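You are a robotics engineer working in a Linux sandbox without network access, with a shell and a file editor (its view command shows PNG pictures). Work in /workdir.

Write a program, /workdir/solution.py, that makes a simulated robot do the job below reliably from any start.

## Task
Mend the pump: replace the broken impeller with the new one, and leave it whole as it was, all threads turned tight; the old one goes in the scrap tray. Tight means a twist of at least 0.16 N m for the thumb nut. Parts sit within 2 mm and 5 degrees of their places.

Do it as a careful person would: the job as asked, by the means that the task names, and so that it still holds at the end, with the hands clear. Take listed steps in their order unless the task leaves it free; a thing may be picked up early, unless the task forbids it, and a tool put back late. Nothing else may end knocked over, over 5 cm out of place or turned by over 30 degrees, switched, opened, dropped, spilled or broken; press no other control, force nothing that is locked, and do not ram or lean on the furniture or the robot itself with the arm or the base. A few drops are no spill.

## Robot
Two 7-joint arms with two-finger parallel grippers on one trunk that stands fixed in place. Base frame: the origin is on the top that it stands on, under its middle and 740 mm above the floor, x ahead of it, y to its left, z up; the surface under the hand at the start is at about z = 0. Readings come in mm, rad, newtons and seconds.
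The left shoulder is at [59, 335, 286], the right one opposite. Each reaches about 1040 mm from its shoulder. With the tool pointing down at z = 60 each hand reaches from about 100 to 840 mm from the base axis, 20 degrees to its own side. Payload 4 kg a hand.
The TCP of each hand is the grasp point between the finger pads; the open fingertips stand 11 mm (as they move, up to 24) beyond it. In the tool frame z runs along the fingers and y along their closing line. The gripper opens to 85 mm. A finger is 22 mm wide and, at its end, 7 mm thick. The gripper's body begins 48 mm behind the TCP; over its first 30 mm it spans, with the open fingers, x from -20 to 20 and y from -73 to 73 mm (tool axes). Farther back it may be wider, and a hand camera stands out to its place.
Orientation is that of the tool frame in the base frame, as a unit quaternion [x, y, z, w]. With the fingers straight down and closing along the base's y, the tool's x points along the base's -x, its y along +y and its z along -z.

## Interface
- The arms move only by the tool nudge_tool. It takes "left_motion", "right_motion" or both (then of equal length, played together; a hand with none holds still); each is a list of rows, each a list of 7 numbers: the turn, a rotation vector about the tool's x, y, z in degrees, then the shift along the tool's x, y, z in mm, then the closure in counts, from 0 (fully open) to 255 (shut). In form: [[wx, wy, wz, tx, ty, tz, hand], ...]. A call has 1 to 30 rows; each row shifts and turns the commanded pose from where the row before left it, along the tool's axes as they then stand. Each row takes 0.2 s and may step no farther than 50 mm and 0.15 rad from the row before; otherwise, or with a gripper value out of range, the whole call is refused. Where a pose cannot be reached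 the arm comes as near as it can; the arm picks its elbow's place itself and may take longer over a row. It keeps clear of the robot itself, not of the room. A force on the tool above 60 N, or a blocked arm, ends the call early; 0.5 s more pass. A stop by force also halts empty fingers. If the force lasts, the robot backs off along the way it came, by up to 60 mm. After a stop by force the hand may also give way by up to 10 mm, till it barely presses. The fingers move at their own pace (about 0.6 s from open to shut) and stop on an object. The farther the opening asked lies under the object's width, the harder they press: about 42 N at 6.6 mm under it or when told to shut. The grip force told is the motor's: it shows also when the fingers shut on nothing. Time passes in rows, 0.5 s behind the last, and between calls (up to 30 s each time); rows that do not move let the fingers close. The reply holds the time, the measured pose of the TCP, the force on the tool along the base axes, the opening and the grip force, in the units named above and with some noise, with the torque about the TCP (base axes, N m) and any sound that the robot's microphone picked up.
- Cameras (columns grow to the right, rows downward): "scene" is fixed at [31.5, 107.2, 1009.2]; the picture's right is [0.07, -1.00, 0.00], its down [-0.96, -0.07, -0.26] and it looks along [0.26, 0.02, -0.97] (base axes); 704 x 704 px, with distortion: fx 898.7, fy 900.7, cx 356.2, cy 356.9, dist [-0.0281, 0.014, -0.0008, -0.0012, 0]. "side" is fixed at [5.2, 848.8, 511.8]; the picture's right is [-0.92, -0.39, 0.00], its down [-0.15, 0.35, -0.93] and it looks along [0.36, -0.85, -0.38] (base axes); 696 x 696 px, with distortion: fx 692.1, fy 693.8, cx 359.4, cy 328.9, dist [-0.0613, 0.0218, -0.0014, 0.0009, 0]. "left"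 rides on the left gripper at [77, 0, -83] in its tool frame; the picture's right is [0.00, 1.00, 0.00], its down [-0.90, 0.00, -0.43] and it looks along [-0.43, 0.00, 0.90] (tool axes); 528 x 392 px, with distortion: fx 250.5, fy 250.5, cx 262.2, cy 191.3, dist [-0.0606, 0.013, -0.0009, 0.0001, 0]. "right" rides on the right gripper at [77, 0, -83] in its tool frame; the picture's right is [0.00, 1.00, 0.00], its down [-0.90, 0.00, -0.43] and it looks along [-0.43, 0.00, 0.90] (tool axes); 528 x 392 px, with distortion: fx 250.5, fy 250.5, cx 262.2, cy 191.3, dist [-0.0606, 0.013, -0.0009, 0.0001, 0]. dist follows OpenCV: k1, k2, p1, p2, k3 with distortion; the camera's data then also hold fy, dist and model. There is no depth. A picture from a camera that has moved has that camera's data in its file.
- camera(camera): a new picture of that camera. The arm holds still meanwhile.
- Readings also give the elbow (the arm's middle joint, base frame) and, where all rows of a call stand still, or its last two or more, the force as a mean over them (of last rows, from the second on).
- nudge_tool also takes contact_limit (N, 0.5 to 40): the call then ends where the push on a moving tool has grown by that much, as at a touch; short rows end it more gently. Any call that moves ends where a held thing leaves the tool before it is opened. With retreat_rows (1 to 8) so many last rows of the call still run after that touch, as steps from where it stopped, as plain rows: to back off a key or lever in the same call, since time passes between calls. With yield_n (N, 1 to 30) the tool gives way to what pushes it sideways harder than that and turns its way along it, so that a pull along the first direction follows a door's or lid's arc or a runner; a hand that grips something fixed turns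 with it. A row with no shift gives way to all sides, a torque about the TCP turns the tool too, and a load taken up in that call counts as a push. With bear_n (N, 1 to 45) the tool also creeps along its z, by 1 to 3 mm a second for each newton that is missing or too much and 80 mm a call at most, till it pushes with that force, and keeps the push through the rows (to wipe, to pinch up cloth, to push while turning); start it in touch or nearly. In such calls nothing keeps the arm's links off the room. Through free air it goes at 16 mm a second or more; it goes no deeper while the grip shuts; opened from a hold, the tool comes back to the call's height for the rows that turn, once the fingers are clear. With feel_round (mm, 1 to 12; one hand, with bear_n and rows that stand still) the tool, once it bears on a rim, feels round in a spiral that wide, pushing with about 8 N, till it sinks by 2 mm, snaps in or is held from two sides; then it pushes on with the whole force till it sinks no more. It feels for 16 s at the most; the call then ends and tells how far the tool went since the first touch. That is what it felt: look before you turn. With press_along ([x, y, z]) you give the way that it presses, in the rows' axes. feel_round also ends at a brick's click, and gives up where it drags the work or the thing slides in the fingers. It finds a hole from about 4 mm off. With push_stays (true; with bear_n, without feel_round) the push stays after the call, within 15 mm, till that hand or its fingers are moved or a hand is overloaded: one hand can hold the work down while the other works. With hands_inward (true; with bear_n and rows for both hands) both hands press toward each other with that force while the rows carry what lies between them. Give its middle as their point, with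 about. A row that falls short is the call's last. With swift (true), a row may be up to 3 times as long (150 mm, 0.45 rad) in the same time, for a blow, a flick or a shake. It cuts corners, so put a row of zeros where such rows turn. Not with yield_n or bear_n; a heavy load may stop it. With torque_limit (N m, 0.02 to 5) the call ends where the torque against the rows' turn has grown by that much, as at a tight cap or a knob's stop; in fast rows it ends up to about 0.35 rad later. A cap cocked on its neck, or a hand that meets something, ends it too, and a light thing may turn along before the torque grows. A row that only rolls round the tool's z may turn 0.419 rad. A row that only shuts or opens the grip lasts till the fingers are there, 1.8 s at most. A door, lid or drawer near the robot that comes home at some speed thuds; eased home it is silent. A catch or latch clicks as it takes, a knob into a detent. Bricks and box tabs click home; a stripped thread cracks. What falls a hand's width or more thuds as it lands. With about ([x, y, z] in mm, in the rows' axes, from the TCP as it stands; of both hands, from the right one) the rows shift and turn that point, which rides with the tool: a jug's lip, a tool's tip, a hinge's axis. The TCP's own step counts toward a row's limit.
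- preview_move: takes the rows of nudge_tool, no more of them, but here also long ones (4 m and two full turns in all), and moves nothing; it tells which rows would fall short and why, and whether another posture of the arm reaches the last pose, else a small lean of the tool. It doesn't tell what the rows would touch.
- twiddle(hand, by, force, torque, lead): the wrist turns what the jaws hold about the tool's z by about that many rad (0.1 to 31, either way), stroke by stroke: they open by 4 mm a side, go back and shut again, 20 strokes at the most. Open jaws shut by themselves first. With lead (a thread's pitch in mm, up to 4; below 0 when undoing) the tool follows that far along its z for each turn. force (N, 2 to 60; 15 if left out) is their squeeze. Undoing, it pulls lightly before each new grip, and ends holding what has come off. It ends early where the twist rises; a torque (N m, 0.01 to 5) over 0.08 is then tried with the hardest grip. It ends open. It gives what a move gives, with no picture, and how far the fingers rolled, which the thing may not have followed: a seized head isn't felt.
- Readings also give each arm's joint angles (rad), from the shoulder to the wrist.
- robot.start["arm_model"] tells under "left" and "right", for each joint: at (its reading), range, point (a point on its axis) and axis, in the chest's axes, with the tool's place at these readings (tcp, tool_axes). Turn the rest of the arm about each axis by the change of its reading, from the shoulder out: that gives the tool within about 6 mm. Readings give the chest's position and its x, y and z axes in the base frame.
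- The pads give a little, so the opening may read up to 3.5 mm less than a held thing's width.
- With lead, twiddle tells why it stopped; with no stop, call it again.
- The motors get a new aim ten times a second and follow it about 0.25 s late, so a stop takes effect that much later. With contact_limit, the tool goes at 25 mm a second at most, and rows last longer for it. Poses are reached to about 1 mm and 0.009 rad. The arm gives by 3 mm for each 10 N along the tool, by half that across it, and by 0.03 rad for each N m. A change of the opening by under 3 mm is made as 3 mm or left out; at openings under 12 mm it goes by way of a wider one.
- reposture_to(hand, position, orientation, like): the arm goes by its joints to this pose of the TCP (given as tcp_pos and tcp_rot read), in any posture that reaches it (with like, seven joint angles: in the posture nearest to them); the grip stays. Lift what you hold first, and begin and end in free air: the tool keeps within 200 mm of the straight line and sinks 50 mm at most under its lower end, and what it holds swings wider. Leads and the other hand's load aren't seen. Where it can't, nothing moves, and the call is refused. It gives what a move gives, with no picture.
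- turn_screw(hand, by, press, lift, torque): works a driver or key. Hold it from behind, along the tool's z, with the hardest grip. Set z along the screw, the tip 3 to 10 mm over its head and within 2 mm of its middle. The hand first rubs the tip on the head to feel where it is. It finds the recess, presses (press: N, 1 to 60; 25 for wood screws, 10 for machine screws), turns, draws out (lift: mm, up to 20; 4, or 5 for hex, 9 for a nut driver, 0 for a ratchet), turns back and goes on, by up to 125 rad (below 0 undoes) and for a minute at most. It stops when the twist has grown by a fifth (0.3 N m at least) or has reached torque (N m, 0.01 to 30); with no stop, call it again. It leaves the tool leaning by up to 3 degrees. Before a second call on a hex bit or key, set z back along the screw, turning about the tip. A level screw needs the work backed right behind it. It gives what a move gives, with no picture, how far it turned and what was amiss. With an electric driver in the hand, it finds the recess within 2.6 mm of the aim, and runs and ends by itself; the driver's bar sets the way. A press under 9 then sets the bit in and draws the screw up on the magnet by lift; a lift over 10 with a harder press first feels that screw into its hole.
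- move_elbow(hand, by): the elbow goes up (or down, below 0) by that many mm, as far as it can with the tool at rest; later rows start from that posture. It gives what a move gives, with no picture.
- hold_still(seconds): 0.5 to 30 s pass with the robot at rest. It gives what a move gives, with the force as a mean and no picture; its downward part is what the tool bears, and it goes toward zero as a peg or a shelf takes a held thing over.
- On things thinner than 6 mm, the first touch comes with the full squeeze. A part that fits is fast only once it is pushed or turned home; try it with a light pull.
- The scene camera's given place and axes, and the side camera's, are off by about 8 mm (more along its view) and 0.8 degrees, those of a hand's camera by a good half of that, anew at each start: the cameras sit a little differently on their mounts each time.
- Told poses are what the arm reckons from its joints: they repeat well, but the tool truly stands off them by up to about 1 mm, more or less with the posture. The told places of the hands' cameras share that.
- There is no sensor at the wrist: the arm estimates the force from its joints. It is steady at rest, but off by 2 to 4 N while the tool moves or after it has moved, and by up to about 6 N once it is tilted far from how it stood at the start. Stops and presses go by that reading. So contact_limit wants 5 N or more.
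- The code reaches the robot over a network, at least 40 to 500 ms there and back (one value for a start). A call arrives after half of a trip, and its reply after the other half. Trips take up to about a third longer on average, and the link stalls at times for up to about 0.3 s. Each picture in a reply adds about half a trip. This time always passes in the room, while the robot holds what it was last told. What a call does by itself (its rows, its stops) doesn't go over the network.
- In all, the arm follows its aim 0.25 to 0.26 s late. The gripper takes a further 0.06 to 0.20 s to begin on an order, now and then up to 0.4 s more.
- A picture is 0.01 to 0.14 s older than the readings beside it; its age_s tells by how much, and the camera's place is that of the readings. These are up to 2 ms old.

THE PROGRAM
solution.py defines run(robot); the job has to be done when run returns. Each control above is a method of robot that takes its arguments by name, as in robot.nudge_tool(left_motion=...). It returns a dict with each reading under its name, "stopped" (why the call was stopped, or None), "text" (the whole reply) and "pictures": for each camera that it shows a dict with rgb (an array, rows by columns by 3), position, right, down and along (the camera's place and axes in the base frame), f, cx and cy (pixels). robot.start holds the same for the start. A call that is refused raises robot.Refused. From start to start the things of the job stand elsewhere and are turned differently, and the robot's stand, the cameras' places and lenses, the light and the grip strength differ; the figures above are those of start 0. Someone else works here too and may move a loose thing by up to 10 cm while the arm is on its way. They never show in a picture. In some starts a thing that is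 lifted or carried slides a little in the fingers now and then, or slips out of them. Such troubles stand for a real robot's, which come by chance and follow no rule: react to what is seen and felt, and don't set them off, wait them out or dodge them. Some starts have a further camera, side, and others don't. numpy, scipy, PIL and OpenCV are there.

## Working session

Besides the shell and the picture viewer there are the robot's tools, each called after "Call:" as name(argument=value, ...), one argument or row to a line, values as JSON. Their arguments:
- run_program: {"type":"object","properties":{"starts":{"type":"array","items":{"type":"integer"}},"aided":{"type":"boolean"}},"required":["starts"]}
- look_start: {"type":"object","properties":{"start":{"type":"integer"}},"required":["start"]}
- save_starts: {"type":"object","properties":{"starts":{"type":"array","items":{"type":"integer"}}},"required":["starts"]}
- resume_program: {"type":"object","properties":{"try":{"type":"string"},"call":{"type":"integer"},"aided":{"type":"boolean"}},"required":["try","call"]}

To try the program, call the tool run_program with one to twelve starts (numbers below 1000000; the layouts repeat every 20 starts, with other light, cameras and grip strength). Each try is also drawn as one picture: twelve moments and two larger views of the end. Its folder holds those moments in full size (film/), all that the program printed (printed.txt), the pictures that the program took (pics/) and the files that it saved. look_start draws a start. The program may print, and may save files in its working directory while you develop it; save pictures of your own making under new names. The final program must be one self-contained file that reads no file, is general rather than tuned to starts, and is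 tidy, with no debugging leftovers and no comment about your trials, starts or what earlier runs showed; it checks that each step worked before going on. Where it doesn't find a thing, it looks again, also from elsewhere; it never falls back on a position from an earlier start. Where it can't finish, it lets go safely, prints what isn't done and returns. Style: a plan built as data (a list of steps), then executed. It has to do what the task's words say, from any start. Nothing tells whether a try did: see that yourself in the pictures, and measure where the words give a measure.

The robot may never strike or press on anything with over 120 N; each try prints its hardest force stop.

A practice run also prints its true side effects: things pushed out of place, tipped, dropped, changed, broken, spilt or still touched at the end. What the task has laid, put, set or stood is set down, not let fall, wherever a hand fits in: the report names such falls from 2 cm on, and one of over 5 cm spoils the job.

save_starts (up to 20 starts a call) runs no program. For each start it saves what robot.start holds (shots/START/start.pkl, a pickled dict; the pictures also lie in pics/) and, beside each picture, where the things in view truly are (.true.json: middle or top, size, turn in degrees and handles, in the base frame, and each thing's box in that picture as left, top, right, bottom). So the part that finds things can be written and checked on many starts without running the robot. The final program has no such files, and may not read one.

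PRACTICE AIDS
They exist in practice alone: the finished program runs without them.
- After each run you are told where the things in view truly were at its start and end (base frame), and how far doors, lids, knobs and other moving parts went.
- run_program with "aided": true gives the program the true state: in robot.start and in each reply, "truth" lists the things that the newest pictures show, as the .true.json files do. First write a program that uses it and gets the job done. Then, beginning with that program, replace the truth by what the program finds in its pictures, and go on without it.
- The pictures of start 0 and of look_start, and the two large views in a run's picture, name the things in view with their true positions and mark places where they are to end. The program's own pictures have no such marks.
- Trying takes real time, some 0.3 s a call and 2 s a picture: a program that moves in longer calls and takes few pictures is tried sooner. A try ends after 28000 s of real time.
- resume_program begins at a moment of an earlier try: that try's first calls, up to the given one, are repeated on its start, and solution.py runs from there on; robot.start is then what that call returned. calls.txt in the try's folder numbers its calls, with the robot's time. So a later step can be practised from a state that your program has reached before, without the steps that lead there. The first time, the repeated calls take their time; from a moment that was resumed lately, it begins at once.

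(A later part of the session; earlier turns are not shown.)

```bash
cd /workdir; cat src/h_hands.py src/i_plan.py
```

```text
class Job(Eyes):
    """The steps of the repair. Each can be tried again from wherever it was left."""

    def get_ready(self):
        middle = np.r_[self.right.shoulder[:2] + (320, 100), 410, self.right.stance[3:]]
        for arm, goal in ((self.left, self.left.rest), (self.right, middle)):
            arm.move(arm.stance + (goal - arm.stance) * (0.15, 0.15, 0.6, 0, 0), goal, climb=25)
        self.right.swing([*MEETING, -90, 0])

    # ------------------------------------------------------------ taking hold

    def grasps(self, part, pose, yaws, lean=0):
        """Stances that hold a part which stands at this pose."""
        yaws = np.asarray(yaws, float)
        leans = np.full(len(yaws), float(lean))
        tips = pose([0, 0, part.grip.tips + 11 * abs(np.sin(np.radians(lean)))])
        return self.arm.unwound(np.c_[tips - fingertip(part.grip.width) * attitude(yaws, leans)[..., 2], yaws, leans])

    def best_grasp(self, part, for_seat=False):
        """The best way to take a part; with for_seat, one in which it can also be put in its place."""
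        pose = self.pose_of(part)
        if not is_upright(pose):
            return None
        yaws = pose.yaw + part.grip.hand_yaws
        room = self.room(less=[pose, self.pump] if self.on_pump(part) else [pose])
        slants = [(0, 0)]
        if not (self.on_pump(part) or for_seat):
            slants = product(range(-24, 25, 12), range(-30, 31, 5))
        options = [(skew, self.grasps(part, pose, yaws + skew, lean)) for skew, lean in slants]
        stances = np.concatenate([stances for _, stances in options])
        merit = np.concatenate([self.rate(stances, part.grip.opening, room) - abs(skew) for skew, stances in options])
        if for_seat:
            seat, room = self.seat_of(part), self.room(less=[self.pump])
            merit += [self.rate(self.grasps(part, seat, yaw + seat.yaw - pose.yaw + np.arange(0, 360, part.key)),
                                part.grip.opening, room).max() for yaw in yaws]
        return stances[merit.argmax()] if np.isfinite(merit).any() else None

    def reach_for(self, part, choose):
        """Bring the open fingers round a part, in the grasp that choose gives, looking twice on the way."""
        arm = self.arm
        for _ in range(5):
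            grasp, planned = choose(), self.pose_of(part)
            if grasp is None:
                return False
            on_part, above = planned.inverse() * tool_of(grasp), part.shape.span(Pose())[1] - part.grip.tips
            if abs(arm.width - part.grip.opening) > 3:
                self.travel(arm.stance + UP * max(0, CARRY + 25 - arm.stance[2]))
                arm.open(part.grip.opening)
            self.travel(grasp + UP * 95)
            for rise in (above + 10, None):
                if not self.sight(part, self.look()) or apart(planned, self.pose_of(part)) > 6:
                    break
                grasp = arm.unwound(stance_of(self.pose_of(part) * on_part))
                if rise:
                    arm.move(grasp + UP * (rise + 35))
                    arm.lower(grasp + UP * rise, push=8, climb=5)
            else:
                arm.settle(grasp + UP * (above + 4))
                if arm.lower(grasp) > 3.5:
                    raise Trouble(f'the fingers do not go round the {part.name}')
                return True
        raise Trouble(f'the {part.name} does not stay put')

    def take_hold(self, part, grip):
        """Note how the part that the fingers are shut on sits in them."""
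        if abs(self.arm.width - grip.width) > grip.leeway:
            raise Trouble(f'the fingers have not got the {part.name}')
        pose = self.pose_of(part)
        found = fit([part.shape], pose, [self.look()], (2, 2, 0.2, 0, 0, 0.7 * bool(part.shape.period)))
        self.held, self.grip = part, grip
        self.hold = self.arm.tool.inverse() * (found.pose if found.support > 0.4 else pose)

    def check_hold(self, view):
        """See how far the held part has slid in the fingers; tells the height of its foot."""
        shape, pose = self.held.shape, self.pose_of(self.held)
        give = (0, 0, 2, 0, 0, 0.5 * bool(shape.period))
        found = max((fit([shape], pose.nudged((0, 0, -slide)), [view], give, (3, 2))
                     for slide in (0, 3, 6, 9, -3)), key=lambda found: found.count)
        if found.support > 0.4 and abs(found.pose.pos[2] - pose.pos[2]) > 2.3:
            self.hold = self.arm.tool.inverse() * found.pose
        return self.pose_of(self.held).pos[2]

    def pick(self, part, for_seat=False):
        """Take a part and lift it clear; False if there is no such grasp."""
        if not self.reach_for(part, lambda: self.best_grasp(part, for_seat)):
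            return False
        if part is LOCK_CAP and part not in self.loose:     # held still, it would snap home again
            self.arm.snatch()
            self.loose[part] = self.seat_of(part).nudged((0, 0, 6.5))
        else:
            self.arm.shut()
        self.take_hold(part, part.grip)
        self.lift()
        return True

    def lift(self):
        """Raise the held part clear of the pump or the ground; if it sticks on the pump, leave it there."""
        arm, part = self.arm, self.held
        pose, start = self.pose_of(part), arm.stance
        self.loose[part] = pose
        if not self.on_pump(part):
            return arm.move(start + UP * 5, climb=4)
        arm.move(start + UP * max(0, part.mouth + 12 - pose.pos[2]), climb=4)
        view = self.look()
        if self.pump_lifted(part, view) or part is CLAMP_RING and self.housing_lifted(view):
            arm.lower(start - UP * 10, push=12)
            del self.loose[part]
            self.let_go()
            raise Trouble(f'the {part.name} sticks on the pump')

    # ------------------------------------------------------------ setting down

    def holding_at(self, pose):
        """The stance that brings the held part to this pose."""
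        return self.arm.unwound(stance_of(pose * self.hold.inverse()))

    def free_place(self):
        """A pose on the bare mat, near the pump, with room for the held part and the hand.

        It is upright if the part is held by its top, and else as the part hangs.
        """
        part, opening = self.held, self.grip.opening
        hanging = Pose(yaw=self.pose_of(part).yaw) if self.grip is part.grip else Pose(axes=self.pose_of(part).axes)
        hanging.pos[2] = max(0, -part.shape.span(hanging)[0])
        kept = [pose(cylinder(60, 0, 20)) for other, pose in self.loose.items()
                if other is NEW_IMPELLER and other is not part]
        room = self.room(more=kept + TRAY.solids(self.tray))
        places = FLOOR[::4, ::4].reshape(-1, 3)
        places = places[(places[:, 0] > 110) & (places[:, 0] < BACK - 30) & (np.abs(places[:, 1] + 40) < 290)]
        for arm, clear in ((self.right, 280), (self.left, 210)):
            places = places[np.linalg.norm((places - arm.shoulder)[:, :2], axis=1) > clear]
        options = []
        for yaw in range(0, 360, 30):
            pose = Pose(yaw=yaw) * hanging
            now = self.holding_at(pose)
            if is_upright(pose):
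                later = min(self.grasps(part, pose, part.grip.hand_yaws + pose.yaw),
                            key=lambda grasp: abs(wrap(grasp[3] - now[3])))
            else:
                _, stances, merit = proper_grasps(part, pose)
                later = stances[np.argmax(merit - stances[:, 4])]
            now, later = (self.arm.unwound(grasp + np.pad(places, ((0, 0), (0, 2)))) for grasp in (now, later))
            gap = room.solids_gap(part.shape.solids(pose), places)
            merit = (np.where(gap > 8, np.minimum(gap, 22), -np.inf)
                     + (self.rate(now, opening, room) + self.rate(later, opening, room)) / 2
                     - np.linalg.norm(places - self.pump.pos, axis=1) / 15
                     - np.abs(now[:, 3] - self.arm.stance[3]) / 60)
            options.append((merit.max(), pose.nudged(places[merit.argmax()])))
        merit, pose = max(options, key=lambda option: option[0])
        if not np.isfinite(merit):
            raise Trouble(f'there is no room for the {part.name}')
        return pose

    def set_down(self, pose):
        """Stand the held part at a pose, by touch, and see that it stands there."""
        arm, part = self.arm, self.held
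        self.travel(self.holding_at(pose) + UP * 65)
        self.check_hold(self.look())
        arm.lower(self.holding_at(pose) + UP * 12, push=8, climb=5)
        arm.lower(self.holding_at(pose) - UP * 5)
        if self.check_hold(self.look()) > pose.pos[2] + 10:
            self.bare &= ~footprint(pose(part.shape.pieces[0]), grow=6)
            raise Trouble(f'something is under the {part.name}')
        self.loose[part] = upright(self.pose_of(part), self.ground(pose.xy))
        self.let_go()
        arm.move(arm.stance + UP * 50)
        if not self.sight(part, self.look()):
            raise Trouble(f'the {part.name} did not stay where it was set down')

    def let_go(self):
        """Open the fingers and raise them clear of the part."""
        top = self.held.shape.span(self.pose_of(self.held))[1]
        self.held = None
        self.arm.open(self.grip.opening)
        self.arm.move(self.arm.stance + UP * (top + fingertip(self.grip.width) + 8 - self.arm.stance[2]), climb=6)

    # ------------------------------------------------------------ putting in place

    def fetch(self, part):
        """Take a part so that it can go on the pump; if it lies badly for that, move it first."""
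        for _ in range(2):
            if self.pick(part, for_seat=True):
                return
            if not self.pick(part):
                break
            self.set_down(self.free_place())
        raise Trouble(f'the hand cannot get at the {part.name}')

    def line_up(self, part, turn):
        """Hold the part just above its place, measuring both afresh on the way."""
        for _ in range(4):
            for z in (CARRY, part.mouth + 10):
                goal = self.holding_at(self.seat_of(part, z).nudged(turn=(0, 0, turn)))
                if z == CARRY:
                    self.travel(goal)
                else:
                    self.arm.lower(goal, push=8, climb=5)
                view = self.look()
                self.check_hold(view)
                if not self.sight_pump(view):
                    break
            else:
                return
        raise Trouble('the pump does not stay put')

    def guide_in(self, part, depth, turn):
        """Bring the held part down its place until its foot rests at this height."""
        arm = self.arm
        for aside in SECOND_TRIES:
            self.line_up(part, turn)
            shift = np.r_[arm.tool.axes[:2, :2] @ aside, 0]
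            above, below = (self.holding_at(self.seat_of(part, z).nudged(shift, (0, 0, turn)))
                            for z in (part.mouth + 4, depth - 2 - part.push / 2))
            arm.settle(above)
            arm.lower(below, part.push)
            if -2.5 < self.check_hold(self.look()) - depth < part.slack:
                del self.loose[part]
                return
            self.lift()
        raise Trouble(f'the {part.name} does not go in')

    def check_seat(self, part):
        for view in islice(self.looks_around(self.pump.xy), 3):
            height = self.above_seat(part, view)
            if height is not None and abs(height) < 3.5:
                return
        self.loose[part] = self.seat_of(part)
        raise Trouble(f'the {part.name} is not seen in its place')

    def check_spout(self):
        view = self.look_down(self.pump.xy, yaw=self.pump.yaw + 180)
        found = self.sight_pump(view) and settle_on(HOUSING, self.seat_of(PUMP_HOUSING), view, 4)
        if not found:
            raise Trouble('the spout is not to be seen')
        if abs(wrap(found.pose.yaw - self.pump.yaw)) > 3:
            self.loose[PUMP_HOUSING] = found.pose
            raise Trouble('the spout does not point as it did')

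    def take_off(self, part):
        if part not in self.loose:
            self.check_seat(part)
        if not self.pick(part):
            raise Trouble(f'the hand cannot get at the {part.name}')
        self.set_down(self.free_place())

    def tipped(self, pose, lean):
        """A pose of the held part tipped about the fingers' closing line, its lowest corner as high as its foot was."""
        tipped = pose.nudged(turn=lean * (pose * self.hold.inverse()).axes[:, 1])
        return tipped.nudged((0, 0, pose.pos[2] - self.held.shape.span(tipped)[0]))

    def scrap(self, part):
        if not self.pick(part):
            if self.in_tray(part):
                return
            raise Trouble(f'the hand cannot get at the {part.name}')
        for _ in range(4):
            poses = [self.tipped(Pose([*self.tray.xy, TRAY_FLOOR], yaw=yaw), lean)
                     for yaw, lean in product(range(0, 360, 15), range(-30, 31, 5))]
            stances = np.array([self.holding_at(pose) for pose in poses])
            askew = np.abs(wrap(stances[:, 3] - self.tray.yaw, 180))    # the fingers open along the tray
            merit = self.rate(stances, part.grip.opening, self.room(less=[self.tray])) - np.maximum(askew - 30, 0)
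            if not np.isfinite(merit).any():
                raise Trouble('the hand cannot get at the tray')
            pose = poses[merit.argmax()]
            self.travel(self.holding_at(pose) + UP * 100)
            if self.sight_tray(self.look()) and np.linalg.norm(self.tray.xy - pose.xy) < 5:
                return self.set_down(pose)
        raise Trouble('the tray does not stay put')

    def put_on(self, part):
        if part in self.loose:
            self.fetch(part)
            turns = np.arange(0, 360, part.key)
            stances = np.array([self.holding_at(self.seat_of(part).nudged(turn=(0, 0, turn))) for turn in turns])
            merit = self.rate(stances, part.grip.opening, self.room(less=[self.pump]))
            merit -= np.abs(stances[:, 3] - self.arm.stance[3]) / 60
            self.guide_in(part, part.seat[2], turns[merit.argmax()])
            self.let_go()
        self.check_seat(part)
        if part is PUMP_HOUSING:
            self.check_spout()

    # ------------------------------------------------------------ the thumb nuts

    def free_yaws(self, part, room, margin, shift=(0, 0)):
        """The longest run of yaws, 3 degrees apart, at which the hand has room on a seated part, shifted so."""
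        stances = self.grasps(part, self.seat_of(part).nudged((*shift, 0)), np.arange(0, 360, 3))
        stances = stances[np.argsort(stances[:, 3])]
        runs, count = ndimage.label(self.arm.reaches(stances) & (room.hand_gap(stances, part.grip.opening) > margin))
        return max((stances[runs == run, 3] for run in range(1, count + 1)), key=len, default=[])

    def stroke_range(self, nut):
        """The least and the greatest yaw between which the hand has room to turn on a nut."""
        room = self.room(less=[self.pump])
        for margin in (5, 1, -3, -12):
            yaws = self.free_yaws(nut, room, margin)
            if len(yaws) > 10:
                spare = max(0, yaws[-1] - yaws[0] - 200) / 2
                return yaws[0] + spare, yaws[-1] - spare
        raise Trouble(f'the hand has no room to turn {nut.name}')

    def nut_grasp(self, nut, end):
        """The stance round a nut on its stud, at one end of the hand's range."""
        return self.grasps(nut, self.seat_of(nut), [self.stroke_range(nut)[end]])[0]

    def reach_for_nut(self, nut, end):
        self.reach_for(nut, lambda: self.nut_grasp(nut, end))

    def centre_on(self, nut):
        """Follow a nut with the open fingers: many strokes make the pump creep."""
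        if not self.sight_pump(self.look()):
            raise Trouble('the pump has moved')
        self.arm.settle(self.grasps(nut, self.seat_of(nut), [self.arm.stance[3]])[0])

    def run_nut(self, nut, turns):
        """Turn a nut on by so many turns (below 0: off), or till it is firm. Ends holding it."""
        arm = self.arm
        low, high = self.stroke_range(nut)
        strokes = int(abs(360 * turns) / (high - low)) + 1
        angle = 360 * turns / strokes
        for stroke in range(1, strokes + 1):
            arm.shut()
            if abs(arm.width - nut.grip.width) > nut.grip.leeway:
                raise Trouble(f'the fingers have not got {nut.name}')
            before = arm.stance[3]
            press = 1.2 if turns > 0 and self.turns[nut] < 1 else 0
            arm.roll(angle, PITCH, press, torque_limit=FIRM if turns > 0 else 2 * FIRM)
            self.turns[nut] += (before - arm.stance[3]) / 360
            if arm.stopped and turns < 0:
                raise Trouble(f'{nut.name} does not turn')
            if arm.stopped or stroke == strokes:
                return
            arm.open(nut.grip.opening)
            arm.roll(-angle, press=-press)
            if stroke % 7 == 0:
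                self.centre_on(nut)

    def unscrew(self, nut):
        if nut in self.loose:
            return self.take_off(nut)
        self.reach_for_nut(nut, end=0)
        self.run_nut(nut, -max(self.turns[nut] + 0.4, 1))
        self.turns[nut] = 0
        self.take_hold(nut, nut.grip)
        self.lift()
        self.set_down(self.free_place())

    def screw_on(self, nut):
        if nut in self.loose:
            self.turns[nut] = 0
            self.fetch(nut)
            turn = self.stroke_range(nut)[1] - self.holding_at(self.seat_of(nut))[3]
            self.guide_in(nut, self.seat_of(nut).pos[2], turn)
            self.held = None
        else:
            self.reach_for_nut(nut, end=1)
        self.run_nut(nut, max(THREAD_TURNS - 0.25 - self.turns[nut], 0.1))
        self.arm.open(nut.grip.opening)
        height = self.above_seat(nut, self.look(), heights=(0, 3, 6))
        if height is None:
            self.check_seat(nut)
        elif height > 3:
            self.turns[nut] = max(0, THREAD_TURNS - height / PITCH)
            raise Trouble(f'{nut.name} has not run down')

    def tighten(self, nut):
        """Turn a nut till the wrist feels it snug, then on with the hardest grip till it is firm."""
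        self.reach_for_nut(nut, end=1)
        low, high = self.stroke_range(nut)
        span = min(high - low, 85)
        for _ in range(int(1300 / span)):
            snug = self.arm.twiddle(span, SNUG)
            self.arm.move(self.nut_grasp(nut, end=1))
            if snug:
                self.run_nut(nut, 0.3)
                self.turns[nut] = THREAD_TURNS
                return self.arm.open(nut.grip.opening)
        raise Trouble(f'{nut.name} does not get tight')

    # ------------------------------------------------------------ shifting the pump

    def make_room(self):
        """If the hand has too little room on the pump, slide that as short a way as will give it more."""
        room = self.room(less=[self.pump])
        for shift in np.array(sorted(product(range(-70, 71, 10), repeat=2), key=np.linalg.norm)):
            yaws = (self.free_yaws(part, room, 5, shift + creep) for part in (*NUTS, NEW_IMPELLER) for creep in CREEP)
            if (not shift.any() or self.can_slide(shift, room)) and all(len(run) > 20 for run in yaws):
                return self.slide_pump(shift)

    def put_back(self):
        if self.can_slide(-self.slid, self.room(less=[self.pump])):
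            self.slide_pump(-self.slid)

    def can_slide(self, shift, room):
        board = self.pump(BOARD.pieces[0])
        return room.floor_gap(np.r_[board, board + (*shift, 0)]) > 3

    def sliding_grasp(self, shift):
        """A grasp of the clamp ring, between the nuts, that has room both before and after this shift."""
        here = self.grasps(CLAMP_RING, self.seat_of(CLAMP_RING), self.pump.yaw + np.arange(0, 360, 60))
        there, room = here + np.r_[shift, 0, 0, 0], self.room(less=[self.pump])
        merit = sum(self.rate(stances, CLAMP_RING.grip.opening, room) for stances in (here, there))
        return here[merit.argmax()] if np.isfinite(merit).any() else None

    def slide_pump(self, shift):
        arm, length = self.arm, np.linalg.norm(shift)
        if length < 8:
            return
        if not self.reach_for(CLAMP_RING, lambda: self.sliding_grasp(shift)):
            raise Trouble('the hand cannot get at the pump')
        arm.shut()
        start, before = arm.stance, self.pump.xy
        arm.move(start + np.r_[shift * (1 + DRAG / length), 0, 0, 0], contact_limit=30)
        self.pump = self.pump.nudged((*(arm.stance - start)[:2], 0))
        arm.open(CLAMP_RING.grip.opening)
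        self.sight_pump(self.look())
        self.slid += self.pump.xy - before
        if np.linalg.norm(self.pump.xy - before - shift) > 8:
            raise Trouble('the pump has not followed the hand')

    # ------------------------------------------------------------ ending

    def check_scrap(self, part):
        self.sight_tray(self.look_down(self.tray.xy))
        self.sight(part, self.look())
        if not self.in_tray(part):
            self.scrap(part)

    def stand_clear(self):
        self.travel(LOOKOUTS[2])

    # ------------------------------------------------------------ after trouble

    def recover(self, part=None):
        """Get the hands free, and the part of the step that failed into its seat or onto its foot."""
        self.free_hands()
        if part in self.loose:
            self.stand_up(part)

    def free_hands(self):
        """Put down what is held, or note where it was lost; leave the right hand at work, open and lifted."""
        arm, part = self.arm, self.held
        if part and not arm.gripping:
            self.loose[part] = upright(self.pose_of(part), self.ground(self.pose_of(part).xy))
            self.held = None
        if arm.closure == SHUT and not self.held:
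            arm.open(min(max(arm.width + 8, 30), 85))
        if arm.stance[0] > BACK and arm.stance[2] < CARRY:
            arm.move(arm.stance + 150 * backward(arm.stance), climb=8)
        if abs(arm.stance[4]) > 45:
            arm.move(np.r_[arm.stance[:4], 0])
            arm.swing([*MEETING, 120 * arm.outward, 0])
        if self.held:
            self.lift()
            pose = self.free_place()
            self.travel(self.holding_at(pose) + UP * 45)
            arm.lower(self.holding_at(pose) - UP * 5, climb=3)
            self.loose[part] = self.pose_of(part)
            self.let_go()
        arm.move(arm.stance + UP * max(0, CARRY + 25 - arm.stance[2]), climb=8)
        if arm is self.left:
            arm.swing(arm.rest)
            self.arm = self.right
        self.right.swing([*MEETING, -90, 0])

    def give_up(self):
        """Put down right here whatever the hand still holds."""
        if self.held and self.arm.gripping:
            self.arm.lower(self.arm.stance - UP * self.arm.stance[2], climb=4)
            self.let_go()
        self.free_hands()

    def stand_up(self, part):
        """Find a part and handle it till it stands upright where the hand can get at it, or in its place."""
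        for _ in range(4):
            before = self.loose[part].nudged(turn=(0, 0, 45 * (part is OLD_IMPELLER)))      # to try other vanes
            pose = self.loose[part] = part.shape.least_turned(self.locate(part), before)
            if is_upright(pose):
                if abs(pose.pos[2] - self.ground(pose.xy)) < 2.5 and self.ground(pose.xy) < BOARD_TOP:
                    self.loose[part] = upright(pose, self.ground(pose.xy))
                    if part is OLD_IMPELLER and self.in_tray(part) or self.best_grasp(part) is not None:
                        return
                elif self.sight_pump(self.look()) and self.in_seat(part, pose):
                    del self.loose[part]
                    return
            self.gather(part)
            if self.grip is part.foot_grip and abs(self.hold.axes[1, 2]) < 0.11:
                self.hand_over()
            self.free_hands()
        raise Trouble(f'the {part.name} does not come to stand')

    def in_seat(self, part, pose):
        seat = self.seat_of(part)
        turned = part.shape.period and abs(wrap(pose.yaw - seat.yaw, part.shape.period))
        return np.linalg.norm(pose.pos - seat.pos) < 3 and turned < 2.5

    def grasp_as_it_lies(self, part):
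        """A grip and a stance: proper ones, or rough ones if there is no room for those or they have just failed."""
        pose = self.loose[part]
        others = [solid for other in PARTS if other is not part for solid in other.shape.solids(self.pose_of(other))]
        room = self.room(less=[pose, self.pump], more=BARE_PUMP.solids(self.pump) + others)
        kinds = (rough_grasps, proper_grasps) if self.misses % 2 else (proper_grasps, rough_grasps)
        for grasps, margin in zip((*kinds, rough_grasps), (-3, -3, -16)):      # last, feeling its way among things
            grip, stances, merit = grasps(part, pose)
            stances = self.arm.unwound(stances)
            merit += self.rate(stances, grip.opening, room, margin)
            if np.isfinite(merit).any():
                return grip, stances[merit.argmax()]
        if pose.pos[0] < BACK:
            raise Trouble(f'the hand cannot get at the {part.name}')
        grip, (stance,), _ = rough_grasps(part, pose.nudged((-6, 0, 0)), [(-15, -30, 0)[self.misses % 3]], [35])
        return grip, stance

    def gather(self, part):
        """Take a fallen part, coming in by touch: from above, or along the fingers among the tall things."""
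        arm = self.arm
        grip, grasp = self.grasp_as_it_lies(part)
        above = grasp + UP * (part.shape.span(self.loose[part])[1] + fingertip(grip.width) + 10 - grasp[2])
        arm.open(grip.opening)
        self.misses += 1
        self.travel(above + (backward(grasp) if grasp[0] > BACK else UP) * (LEAFLET_TOP - above[2]))
        if arm.lower(above, push=10, climb=5) > 5:
            raise Trouble(f'something is in the way to the {part.name}')
        arm.settle(above)
        arm.lower(grasp)
        arm.shut()
        if grip not in (part.grip, part.foot_grip):
            grip.width = arm.width
        self.take_hold(part, grip)
        self.lift()
        self.misses = 0

    def hand_over(self):
        """Pass a part that the right hand has by its foot over to the left hand."""
        part, left, right = self.held, self.left, self.right
        side, _, along = self.hold.axes[:, 2]
        slant = np.degrees(np.arctan2(side, along))
        yaw, lean = (MEETING_YAW - 180, slant - 90) if slant > -30 else (MEETING_YAW - 360, slant + 90)
        right.swing([*MEETING, yaw, 0])
        self.check_hold(self.look())
        right.move(np.r_[MEETING, yaw, lean])
        pose = self.pose_of(part)
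        axis = pose.axes[:, 2]
        tips = max(part.grip.tips, part.foot_grip.tips + 2)
        grasp = np.r_[pose([0, 0, tips + fingertip(part.grip.width)]),
                      np.degrees([np.arctan2(axis[1], axis[0]) + np.pi, np.arccos(axis[2])])]
        ready, near = (grasp + gap * np.r_[axis, 0, 0] for gap in (70, 22))
        left.open(min(part.grip.width + 14, 85))
        try:
            left.move(np.r_[ready[:3] + 60 * axis, 230, 0], ready)
            left.settle(near)
            left.move(grasp, contact_limit=8)
            left.shut()
        except Trouble:
            left.open(part.grip.opening)
            left.draw_back()
            raise
        right.open(self.grip.opening)
        self.arm, self.grip, self.hold = left, part.grip, left.tool.inverse() * pose
        right.draw_back()


# ---------------------------------------------------------------- the plan

PLAN = [
    ('move the arms to where they work', Job.get_ready),
    ('find the pump, the tray and the new impeller', Job.survey),
    ('make room round the pump', Job.make_room),
    *[(f'unscrew {nut.name}', Job.unscrew, nut) for nut in NUTS],
    *[(f'take off the {part.name}', Job.take_off, part) for part in STACK],
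    ('put the broken impeller in the scrap tray', Job.scrap, OLD_IMPELLER),
    *[(f'put on the {part.name}', Job.put_on, part) for part in [NEW_IMPELLER, *reversed(STACK)]],
    *[(f'screw on {nut.name}', Job.screw_on, nut) for nut in reversed(NUTS)],
    *[(f'tighten {nut.name}', Job.tighten, nut) for nut in NUTS],
    *[(f'tighten {nut.name} once more', Job.tighten, nut) for nut in NUTS],
    ('slide the pump back to where it stood', Job.put_back),
    *[(f'see that {nut.name} sits in its place', Job.check_seat, nut) for nut in NUTS],
    ('see that the broken impeller is in the tray', Job.check_scrap, OLD_IMPELLER),
    ('take the hand away', Job.stand_clear),
]


def attempt(robot, words, action, *things):
    try:
        action(*things)
    except (Trouble, robot.Refused) as trouble:
        print(f'Could not {words}: {trouble}')
        return False
    return True


def carry_out(job, words, action, *things):
    """Try a step a few times, getting the hand free after each failure."""
    for _ in range(4):
        if attempt(job.robot, words, action, job, *things):
            return True
        any(attempt(job.robot, 'put things right', job.recover, *things) for _ in range(3))
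        if (job.held or job.arm is job.left) and not attempt(job.robot, 'free the hands', job.free_hands):
            break
    return False


def run(robot):
    job = Job(robot)
    for number, step in enumerate(PLAN):
        if not carry_out(job, *step):
            attempt(robot, 'let go', job.give_up)
            print('Not done:', '; '.join(words for words, *_ in PLAN[number:]))
            return
    print('The pump is mended.')
```

```bash
cd /workdir; cat src/f_room.py src/g_job.py; cat stage2.py
```

```text
# ---------------------------------------------------------------- room to move

CELL = 2.5
FLOOR = np.stack(np.meshgrid(np.arange(-100, 600, CELL), np.arange(-480, 420, CELL), [0.0], indexing='ij'),
                 axis=-1)[:, :, 0]
BACK = 460                  # what stands beyond this x is taken to be as tall as a leaflet
NOOK = BACK + 30            # what has rolled beyond this x can only be got at from the front
CLUTTER_TOP, LEAFLET_TOP = 45, 275
SHOULDER = np.array([60, 330])
ROBOT = [cylinder(55, 0, 60), cylinder(40, 0, 105, (45, 0)), cylinder(27, 0, 999),
         cylinder(50, 0, 999, SHOULDER), cylinder(50, 0, 999, SHOULDER * (1, -1))]


def cell_of(points):
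    cells = np.round((points[..., :2] - FLOOR[0, 0, :2]) / CELL).astype(int)
    return tuple(np.moveaxis(np.clip(cells, 0, np.array(FLOOR.shape[:2]) - 1), -1, 0))


def footprint(solid, grow=0):
    mask = np.zeros(FLOOR.shape[:2], np.uint8)
    cv2.fillConvexPoly(mask, cv2.convexHull(np.stack(cell_of(solid)[::-1], axis=1).astype(np.int32)), 1)
    return cv2.dilate(mask, cv2.getStructuringElement(cv2.MORPH_ELLIPSE, (2 * grow + 1,) * 2)) > 0


def bare_mat(view):
    """The cells of the floor that a view shows, from well above, as bare mat."""
    rays = FLOOR - view.camera.pos
    steep = np.hypot(rays[..., 0], rays[..., 1]) < -1.1 * rays[..., 2]
    pixels = view.project(FLOOR[steep])
    bare = np.zeros_like(steep)
    bare[steep] = view.shows(pixels) & view.at(ndimage.binary_opening(view.share('mat') > 0.5, iterations=3), pixels)
    return bare


def hand_balls(opening):
    """Balls (x, y, z, radius) that hold the hand, its camera and the wrist, in the tool frame."""
    tip, half = fingertip(opening), opening / 2
    finger = [(5, half + 3, tip - 5, 6), (5, half + 6, tip - 18, 8), (3, half + 11, tip - 32, 12),
              (3, half + 17, tip - 48, 15), (9, 55 + half / 4, -62, 10), (9, 58, -95, 11), (6, 28, -70, 20)]
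    fingers = np.concatenate([np.multiply(finger, (x, y, 1, 1)) for x in (1, -1) for y in (1, -1)])
    return np.r_[fingers, [(0, 0, -105, 42), (0, 0, -160, 46), (0, 0, -220, 50),
                           (84, 0, -93, 34), (50, 0, -180, 36), (-38, 0, -100, 26)]]


class Room:
    """What stands on the table, as a map of heights."""

    def __init__(self, bare, solids):
        heights = np.where(bare, 0, np.where(FLOOR[..., 0] > BACK, LEAFLET_TOP, CLUTTER_TOP))
        for solid in ROBOT + solids:
            heights = np.maximum(heights, footprint(solid) * int(np.ceil(solid[:, 2].max())))
        self.levels = [(top, CELL * (ndimage.distance_transform_edt(heights < top) - 0.5))
                       for top in np.unique(heights[heights > 0])]

    def gap(self, centres, radii):
        """For each set of balls, how near it comes to anything."""
        cells = cell_of(centres)
        gaps = [np.hypot(np.maximum(distance[cells], 0), np.maximum(centres[..., 2] - top, 0))
                for top, distance in self.levels]
        return (np.min(gaps, axis=0) - radii).min(axis=-1)

    def hand_gap(self, stances, opening):
        balls = hand_balls(opening)
        turned = np.einsum('sij,bj->sbi', attitude(stances[:, 3], stances[:, 4]), balls[:, :3])
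        return self.gap(stances[:, None, :3] + turned, balls[:, 3])

    def floor_gap(self, solid):
        """The gap round a convex solid that stands on the floor."""
        return self.levels[0][1][footprint(solid)].min()

    def solids_gap(self, solids, shifts):
        """The gap round these solids if they stand on the floor, for each shift of them."""
        middles = np.array([solid.mean(axis=0) * (1, 1, 0) for solid in solids])
        radii = [np.linalg.norm((solid - middle)[:, :2], axis=1).max() for solid, middle in zip(solids, middles)]
        return self.gap(shifts[:, None] + middles, np.array(radii))


# ---------------------------------------------------------------- the parts

@dataclass
class Grip:
    width: float        # of the part, where the fingers take it
    opening: float      # of the fingers round it
    tips: float         # how far the fingertips stand from the part's foot
    jaws: tuple = tuple(range(0, 180, 15))   # directions across the part in which the fingers may close
    aside: float = 0    # how far to the left of that line they stand
    leeway: float = 4   # by how much the width that they find may differ

    @property
    def hand_yaws(self):
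        return np.add.outer(self.jaws, (90, 270)).ravel()


@dataclass(eq=False)
class Part:
    name: str
    shape: Shape
    seat: tuple         # its foot's place in the pump's frame
    mouth: float        # the height of its foot from which the pump guides it
    grip: Grip          # from its top
    foot_grip: Grip     # from its foot, should it have tumbled
    key: float = 15     # it fits again after this turn
    push: float = 6     # newtons that seat it
    slack: float = 2.2  # it has gone in if it comes this near to its seat


NUTS = [Part(f'thumb nut {number}', NUT, (x, y, 113), 121, Grip(24, 33, 5), Grip(14, 28, 7.5), slack=1.2)
        for number, (x, y, _) in enumerate(STUDS, 1)]
CLAMP_RING = Part('clamp ring', RING, (0, 0, 109), 127, Grip(41, 52, 4.8),
                  Grip(74, 85, 7, jaws=(90, 210, 330), aside=6.5), key=360)
PUMP_HOUSING = Part('housing', HOUSING, (0, 0, 66), 105, Grip(33, 44, 45),
                    Grip(75, 85, 38, jaws=(60, 90, 120)), key=360)
COIN_TRAP = Part('coin trap', TRAP, (0, 0, 66), 100, Grip(58, 68, 22, jaws=(30, 90, 150)),
                 Grip(58, 70, 20), key=360)
LOCK_CAP = Part('lock cap', CAP, (0, 0, 87), 96, Grip(16, 27, 1.3), Grip(16, 27, 5.5), key=360, push=18)
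OLD_IMPELLER = Part('broken impeller', BROKEN_IMPELLER, (0, 0, 71), 96, Grip(46, 52, 6.5, jaws=(120,), leeway=32),
                    Grip(46, 58, 5))
NEW_IMPELLER = Part('new impeller', IMPELLER, (0, 0, 71), 96, Grip(46, 52, 3, jaws=(0, 60, 120), leeway=8),
                    Grip(46, 58, 5), key=60, slack=9)
STACK = [CLAMP_RING, PUMP_HOUSING, COIN_TRAP, LOCK_CAP]
PARTS = [*NUTS, *STACK, OLD_IMPELLER, NEW_IMPELLER]

THREAD_TURNS = 6.15         # from where a nut catches to where it bears on the ring
SNUG, FIRM = 0.25, 0.45     # N m, as the wrist reads them
CARRY = 152                 # what travels at this height clears the pump
BOARD_TOP, TRAY_FLOOR = 22, 4
LOOKOUTS = [(400, -190, 320, 0, -20), (380, 110, 320, 0, -20), (270, -30, 320, 0, -20),
            (270, -230, 320, -90, -20), (240, 150, 320, -90, -20), (200, -90, 320, -90, -20)]
MEETING, MEETING_YAW = (400, -150, 410), 80     # where the hands meet, and the way from right to left
CREEP = [(10, 0), (-10, 0), (0, 10), (0, -10)]  # how far the pump may wander while its nuts are worked
DRAG = 6                                        # how far it lags behind the hand that slides it
SECOND_TRIES = [(0, 0), (0, 0), (1.2, 0), (-1.2, 0), (0, 1.2), (0, -1.2), (2.2, 0), (-2.2, 0)]


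def apart(first, second):
    """How much two poses differ, in mm or degrees."""
    return max(np.linalg.norm(first.xy - second.xy), abs(wrap(first.yaw - second.yaw)))


def upright(pose, z):
    return Pose([*pose.xy, z], yaw=pose.yaw)


def is_upright(pose):
    return pose.axes[2, 2] > np.cos(np.radians(6))


def in_reach(xy):
    from_shoulders = np.linalg.norm(np.abs(xy) - SHOULDER, axis=-1)
    return (np.abs(xy - np.array([255, -30])) < (235, 350)).all(axis=-1) & (from_shoulders > 120)


def proper_grasps(part, pose):
    """Stances that take a fallen part by its top if that is up, else by its foot: (grip, stances, merits)."""
    axis = pose.axes[:, 2]
    grip, inward, facing = (part.grip, -1, 0.78) if axis[2] > 0.33 else (part.foot_grip, 1, 0.22)
    lines = [pose.axes @ rot('z', jaw)[:, 0] for jaw in grip.jaws]
    if abs(axis[2]) < 0.87:
        lines = [np.cross(axis, (0, 0, 1))]
    stances, merits = [], []
    for line, turn, lean in product(lines, (90, 270), range(-30, 31, 5)):
        yaw = np.degrees(np.arctan2(line[1], line[0])) + turn
        side, closing, along = attitude(yaw, lean).T
        z = grip.tips + grip.width / 2 * abs(closing @ axis) - inward * 11 * abs(side @ axis)
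        tips = pose([0, 0, z]) + grip.aside * np.cross(axis, line) + 7.5 * (along - (along @ axis) * axis)
        tips[2] = max(tips[2], part.shape.span(pose)[0] - 1 + 11 * abs(side[2]))
        stances.append([*tips - fingertip(grip.width) * along, yaw, lean])
        merits.append(1.7 * abs(lean) - 40 * abs(closing @ axis) if inward * along @ axis > facing else -np.inf)
    return grip, np.array(stances), np.array(merits)


def rough_grasps(part, pose, yaws=range(0, 360, 15), leans=range(-40, 31, 10)):
    """Stances that pinch a fallen part across its middle, just to move it: (grip, stances, merits)."""
    corners, middle = np.concatenate(part.shape.solids(pose)), pose(part.shape.middle)
    z = max(middle[2] - 9, corners[:, 2].min() + 2)
    stances, widths = [], []
    for yaw, lean in product(yaws, leans):
        side, closing, along = attitude(yaw, lean).T
        across = (corners - middle) @ closing
        tips = np.r_[middle[:2] + 6 * along[:2], z + 11 * abs(side[2])] + (across.min() + across.max()) / 2 * closing
        stances.append([*tips - fingertip(np.ptp(across)) * along, yaw, lean])
        widths.append(np.ptp(across))
    widths, opening = np.array(widths), min(max(widths) + 8, 85)
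    merits = np.where(widths < opening - 7, -widths, -np.inf)
    return Grip(min(*widths, opening), opening, 0), np.array(stances), merits


class Eyes:
    """Looking and getting about: knows where things are, and keeps the hand clear of them."""

    def __init__(self, robot):
        self.robot = robot
        self.left, self.right = Arm(robot, 'left'), Arm(robot, 'right')
        self.arm = self.right                                   # the one at work
        self.lens, self.mat = Lens(), None
        self.bare = np.zeros(FLOOR.shape[:2], bool)
        self.pump = self.tray = None
        self.slid = np.zeros(2)                                 # how far the hand has slid the pump
        self.loose = {}                                         # part: its pose, if off the pump
        self.turns = {nut: THREAD_TURNS for nut in NUTS}        # how far each nut is screwed on
        self.held = self.grip = self.hold = None                # a part, its grip, its pose in the tool frame
        self.misses = 0                                         # grasps at a fallen part that failed in a row

    # ------------------------------------------------------------ what is where

    def seat_of(self, part, z=None):
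        if z is None:
            z = part.seat[2] + PITCH * (THREAD_TURNS - max(0, self.turns.get(part, THREAD_TURNS)))
        return self.pump * Pose([*part.seat[:2], z])

    def pose_of(self, part):
        if part is self.held:
            return self.arm.tool * self.hold
        return self.loose.get(part) or self.seat_of(part)

    def on_pump(self, part, within=10):
        return np.linalg.norm(self.pose_of(part).xy - self.seat_of(part).xy) < within

    def in_tray(self, part):
        return np.linalg.norm(self.pose_of(part).xy - self.tray.xy) < 28

    def ground(self, xy):
        """The height of what a thing that lies here rests on."""
        for pose, shape, z in ((self.pump, BOARD, BOARD_TOP), (self.tray, TRAY, TRAY_FLOOR)):
            if pose and (np.abs(pose.inverse()([*xy, 0])[:2]) < shape.pieces[0].max(axis=0)[:2]).all():
                return z
        return 0

    def room(self, less=(), more=()):
        things = [(self.pump, BOARD), (self.tray, TRAY_WALLS)]
        things += [(pose, part.shape) for part, pose in self.loose.items() if part is not self.held]
        solids = [solid for pose, shape in things if pose and pose not in less for solid in shape.solids(pose)]
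        return Room(self.bare, solids + list(more))

    def claim(self, shape, pose):
        """Take the ground under a known thing off the map of unknown clutter."""
        for piece in shape.pieces:
            self.bare |= footprint(pose(piece), grow=3) & (FLOOR[..., 0] < BACK)

    # ------------------------------------------------------------ getting about

    def travel(self, goal):
        """Go up, across and down to a stance, by way of the middle if the hand can't turn on the way."""
        arm, room = self.arm, self.room()
        if arm.wound_up:
            arm.swing([*MEETING, 120 * arm.outward, 0])
        here, goal = arm.stance, arm.unwound(goal)
        below = here[2] - self.held.shape.span(self.pose_of(self.held))[0] if self.held else 25
        up, over = (stance + UP * max(0, CARRY + below - stance[2]) for stance in (here, goal))
        middle = [290, np.clip((here[1] + goal[1]) / 2, -200, 100), max(up[2], over[2])]
        ways = [up, over], [up, np.r_[middle, here[3:]], np.r_[middle, goal[3:]], over]
        way = max(ways, key=lambda way: min(room.hand_gap(between(way)[:-1 or None], arm.width).min(initial=3), 3))
        arm.move(*way, goal)
        if np.abs(arm.stance - goal).max() > 4:
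            arm.settle(goal)

    def rate(self, stances, opening, room, margin=2):
        """How good each stance is; -inf where it is out of reach or the hand has no room."""
        gap = room.hand_gap(stances, opening)
        roll = np.abs(self.arm.wrist_roll(stances) + 14 * self.arm.outward)
        merit = np.minimum(gap, 18) - roll / 30 - 2 * np.abs(stances[:, 4])
        return np.where(self.arm.reaches(stances) & (gap > margin), merit, -np.inf)

    def look(self):
        arm = self.arm
        picture = self.robot.camera(camera=arm.side)['pictures'][arm.side]
        view = View(picture, self.lens, self.mat, [arm.tool(solid) for solid in finger_solids(arm.width)])
        if self.pump:
            self.bare |= bare_mat(view)
        return view

    def look_down(self, xy, z=225, yaw=-90, lean=0):
        """A view from over a place, or from as near to that as the hand has room."""
        wish = np.array([*xy, z, yaw, lean])
        changes = product((0, -50), [0], range(0, 161, 40), range(-180, 180, 30), [0])
        stances = self.arm.unwound(wish + sorted(changes, key=lambda change: np.abs(change).sum()))
        fine = self.arm.reaches(stances) & (self.room().hand_gap(stances, self.arm.width) > 15)
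        self.travel(stances[fine][0] if fine.any() else LOOKOUTS[2])
        return self.look()

    def looks_around(self, xy):
        """Views from ever farther from a place."""
        yield self.look_down(xy, 225, self.arm.stance[3])
        yield self.look_down(xy, 260, self.arm.stance[3] + 120)
        for stance in sorted(LOOKOUTS, key=lambda stance: np.linalg.norm(stance[:2] - xy)):
            self.travel(stance)
            yield self.look()

    def close_views(self, place):
        """Three views of a place: from all round, or slantwise from the front if it is in a nook."""
        if place[0] > NOOK:
            return [self.look_down((BACK - 40, place[1] + aside), 190, -aside / 2, 30) for aside in (70, 20, -30)]
        return [self.look_down(place[:2], place[2] + 95, yaw) for yaw in (-30, -130, -230)]

    def past_hand(self, view):
        return view.behind(self.held.shape.solids(self.pose_of(self.held))) if self.held else view

    # ------------------------------------------------------------ finding things

    def survey(self):
        """Find the pump, measure the camera against it, and then find the tray and the new impeller."""
        self.pump, views, boards = None, [], []
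        for stance in LOOKOUTS:
            self.travel(stance)
            views.append(self.look())
            self.mat = np.median([view.mat for view in views], axis=0)
            self.bare |= bare_mat(views[-1])
            boards += [fit([BOARD], found.pose, views[-1:], (30, 30, 15, 1, 1, 10))
                       for found in search(BOARD, views[-1], 0, in_reach)[:2]]
            if len(views) >= 3 and any(found.support > 0.6 and found.count > 100 for found in boards):
                break
        else:
            raise Trouble('the pump is not to be seen')
        pump = upright(max(boards, key=lambda found: found.count * found.support).pose, 0)
        views = self.calibrate(pump, views)
        self.bare = np.any([bare_mat(view) for view in views], axis=0)
        self.claim(BOARD, self.pump)
        self.tray = self.seek('the tray', TRAY, self.pump.xy, views)
        self.loose[NEW_IMPELLER] = self.seek('the new impeller', IMPELLER, self.pump.xy, views)

    def calibrate(self, pump, far):
        near = [self.look_down(pump.xy + (0, aside), z, yaw)
                for aside, z, yaw in ((40, 220, -10), (-40, 250, -70), (40, 235, -130), (-30, 220, -190))]
        give, lens_give = (30, 30, 0, 0, 0, 10), (5, 5, 10, 0.5, 0.5, 0.5, 0.6)
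        pump = match_outline(BOARD, pump, near[0], 40, range(-6, 7, 3))[1]
        pump = fit([BOARD], pump, near, give, (16, 10, 6), lens_give).pose
        pump = max((pump, pump.nudged(turn=(0, 0, 180))),
                   key=lambda pose: sum(match_outline(THREE_NUTS, pose, view, 12, [0])[0] for view in near))
        pump = fit([BOARD, THREE_NUTS], pump, near, give, (12, 8, 5, 3), lens_give).pose
        pump = fit([BOARD, THREE_NUTS], pump, near + far, give, (6, 4, 3, 2, 2), lens_give).pose
        if min(fit([BOARD, THREE_NUTS], pump, [view], (0.5,) * 3 + (0,) * 3, (2,)).support for view in near) < 0.6:
            self.lens.adjust(np.zeros(7))
            raise Trouble('the views of the pump do not agree')
        self.pump = pump
        return far + near

    def seek(self, name, shape, near, views=(), taken=()):
        """Search for a thing in these views and then in new ones, starting near a place."""
        def candidates(view):
            for z in (0,) if shape in (BOARD, TRAY) else (0, BOARD_TOP, TRAY_FLOOR):
                def allowed(xy):
                    return (in_reach(xy) and (shape in (BOARD, TRAY) or self.ground(xy) == z)
                            and all(np.linalg.norm(xy - other) > 15 for other in taken))
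                yield from (found for found in search(shape, view, z, allowed)
                            if found.support > 0.6 and allowed(found.pose.xy))

        for batch in chain([views], ([self.past_hand(view)] for view in self.looks_around(near))):
            found = [found for view in batch for found in candidates(view)]
            if found:
                pose = max(found, key=lambda found: found.count * found.support ** 2).pose
                self.claim(shape, pose)
                return pose
        raise Trouble(f'{name} is not to be seen')

    def likely_places(self, part, alike):
        """Where the middle of a lost part may be: in its seat, where it was lost, or where views suggest."""
        if self.on_pump(part, within=40):
            yield self.seat_of(part)(part.shape.middle)
        yield self.loose[part](part.shape.middle)
        floor = FLOOR[::2, ::2][in_reach(FLOOR[::2, ::2, :2])]
        last, views = self.loose[part].xy, []
        odds = np.exp(-np.linalg.norm(floor[:, :2] - last, axis=1) / 400) * (1 + self.bare[cell_of(floor)]) / 2
        for view in self.looks_around(last):
            views.append(view.behind(alike))
            vote, place = likeliest_place(part.shape, views, floor, odds)
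            if vote > 0.04:
                yield place
                odds[np.linalg.norm(floor[:, :2] - place[:2], axis=1) < 30] = 0
        vote, place = likeliest_place(part.shape, views, floor[floor[:, 0] > NOOK - 80] + (80, 0, 0), 1, top=22)
        if vote > 0.04:
            yield place

    def locate(self, part):
        """The pose of a part that may lie any way up, from three close views."""
        things = [(other.shape, self.pose_of(other)) for other in PARTS if other is not part] + [(TRAY, self.tray)]
        alike = [solid for shape, pose in things if shape.colour == part.shape.colour for solid in shape.solids(pose)]
        for place in self.likely_places(part, alike):
            for _ in range(2):
                hiding = [solid for solid in alike if part in NUTS or solid[:, 2].max() > place[2]]
                views = [view.behind(hiding) for view in self.close_views(place)]
                at_seat = np.linalg.norm(place - self.seat_of(part)(part.shape.middle)) < 15
                found = fit_any_way(part.shape, place, views, part.seat[2] if at_seat else 0)
                aimed, place = place, found.pose(part.shape.middle)
                if found.support < 0.33 or np.linalg.norm(place - aimed) < 15 or not in_reach(place[:2]):
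                    break
            if found.support > 0.47 and found.count > 60:
                return found.pose
        raise Trouble(f'the {part.name} is not to be seen')

    def find_again(self, name, shape, before, view, taken=()):
        """Seek a thing that a view fails to show: (its pose, whether it has stayed put).

        If it has, the view was just a poor one, and the hand goes back to where it was.
        """
        stance = self.arm.stance
        pose = shape.least_turned(self.seek(name, shape, before.xy, [view], taken), before)
        if apart(before, pose) > 2.5:
            return pose, False
        if self.arm.stance is not stance:
            self.travel(stance + UP * 40)
            self.arm.lower(stance, push=8, climb=5)
        return before, True

    def sight_pump(self, view):
        """Measure the pump in this view, or else find it again. Tells whether it was where expected."""
        view = self.past_hand(view)
        found = fit([BOARD], upright(self.pump, 0), [view], (2, 2, 0.4, 0, 0, 1.5), (6, 3, 2, 2))
        if found.support > 0.6 and found.count > 60:
            self.pump = upright(found.pose, 0)
            return True
        self.pump, stayed = self.find_again('the pump', BOARD, self.pump, view)
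        return stayed

    def sight(self, part, view):
        """Measure a part in this view, or else find it again. Tells whether it was where expected."""
        if part not in self.loose:
            return self.sight_pump(view)
        found = settle_on(part.shape, self.loose[part], view, 14)
        if found and found.support > 0.55:
            self.loose[part] = found.pose
            return True
        others = [pose.xy for other, pose in self.loose.items() if other is not part]
        self.loose[part], stayed = self.find_again(f'the {part.name}', part.shape, self.loose[part], view, others)
        return stayed

    def sight_tray(self, view):
        view = self.past_hand(view)
        found = settle_on(TRAY, self.tray, view, 10)
        if found and found.support > 0.5 and found.count > 40:
            self.tray = found.pose
            return True
        self.tray, stayed = self.find_again('the tray', TRAY, self.tray, view)
        return stayed

    def pump_lifted(self, part, view):
        """Whether the pump has come up with a part that is being drawn off it."""
        fits = [fit([BOARD], self.pump.nudged((0, 0, rise)), [self.past_hand(view)], (3, 3, 5, 2, 2, 2), (8, 4, 2))
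                for rise in (0, 8, 16)]
        return max(fits, key=lambda found: found.count).pose([*part.seat[:2], 0])[2] > 5

    def housing_lifted(self, view):
        """Whether the housing has come up with the clamp ring."""
        pose = self.pose_of(CLAMP_RING).nudged(np.subtract(PUMP_HOUSING.seat, CLAMP_RING.seat))
        return fit([HOUSING_MOUTH], pose, [view], (1, 1, 2, 0, 0, 0), (4, 2, 2)).support > 0.3

    def above_seat(self, part, view, heights=(0,)):
        """How far above its seat the view shows a part on the pump; None if it is not seen there."""
        if not self.sight_pump(view):
            return None
        seat = self.seat_of(part, part.seat[2])
        found = max((fit([part.shape], seat.nudged((0, 0, height)), [view], (0.5, 0.5, 2, 0, 0, 0), (4, 2, 2))
                     for height in heights), key=lambda found: found.count)
        there = found.support > 0.3 and np.linalg.norm(found.pose.xy - seat.xy) < 2
        return found.pose.pos[2] - part.seat[2] if there else None

# ---- staging of lost nuts and dropped rings (dev only)
_CASES = {(202, -82): (531, -130, -10, 0), (171, -6): (510, -190, -30, 1), (187, -25): (474, -45, -8, 0), (238, -91): (476, -76, -8, 1),
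          (309, -58): (478, 10, -8, 0), (241, 4): (505, -50, -15, 1), (205, -52): (528, -75, -20, 0), (187, -55): (497, -222, -45, 0),
          (227, -100): None, (275, 33): None, (321, -49): None, (274, -107): None}
def _stage_nut(j, case):
    x, y, yaw, topple = case; arm = j.arm
    nut = NUTS[0]; j.sight(nut, j.look()); pose = j.loose[nut]
    s = j.grasps(nut, pose, np.arange(0, 360, 15), -15 if topple else 30); a = s[j.rate(s, 33, j.room(less=[pose])).argmax()]
    b = j.grasps(nut, Pose([x, y, 3 + 8 * topple]), [yaw], 35 if topple else 30)[0]
    arm.open(33); j.travel(a + UP * 60); arm.settle(a + UP * 25); arm.lower(a); arm.closure = 254; arm.play([[0] * 6 + [254]])
    out = b + UP * 22 + 200 * backward(b)
    arm.move(a + UP * 10, climb=3); arm.move(np.r_[a[:2], 230, a[3:]], np.r_[out[:2], 230, out[3:]], out, climb=8)
    arm.lower(b + UP * 22, push=10, climb=5); arm.lower(np.r_[arm.stance[:2], b[2:]] - UP * 3 * (1 - topple)); arm.open(33)
    arm.move(arm.stance + UP * 22, out, climb=6)
    j.loose[nut] = Pose([380, y + 40, 0]); _log('STAGED nut')
def _rec(j):
    for _ in range(5):
        if attempt(j.robot, 'put things right', j.recover, NUTS[0]): print('RECOVERED'); return
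    print('NOT RECOVERED'); j.free_hands(); j.stand_clear(); j.look_down((420, -150), 320, -180)
_Job2 = Job
def Job(robot):
    global PLAN, INJECT
    j = _Job2(robot); p = [t for t in robot.start['truth'] if 'motor' in t['name']][0]
    case = min(_CASES.items(), key=lambda c: np.abs(np.subtract(c[0], p['centre'][:2])).sum())[1]
    print('case', case)
    if case: PLAN = PLAN[:4] + [('stage', _stage_nut, case), ('recover', _rec), ('look', lambda j: j.look_down((400, -100), 330, -20))]
    else:
        def _arm(j):
            global INJECT
            INJECT = (1, 4)
        PLAN = PLAN[:6] + [('arm', _arm)] + [s for s in PLAN if s[0].endswith('clamp ring')]
    return j
```

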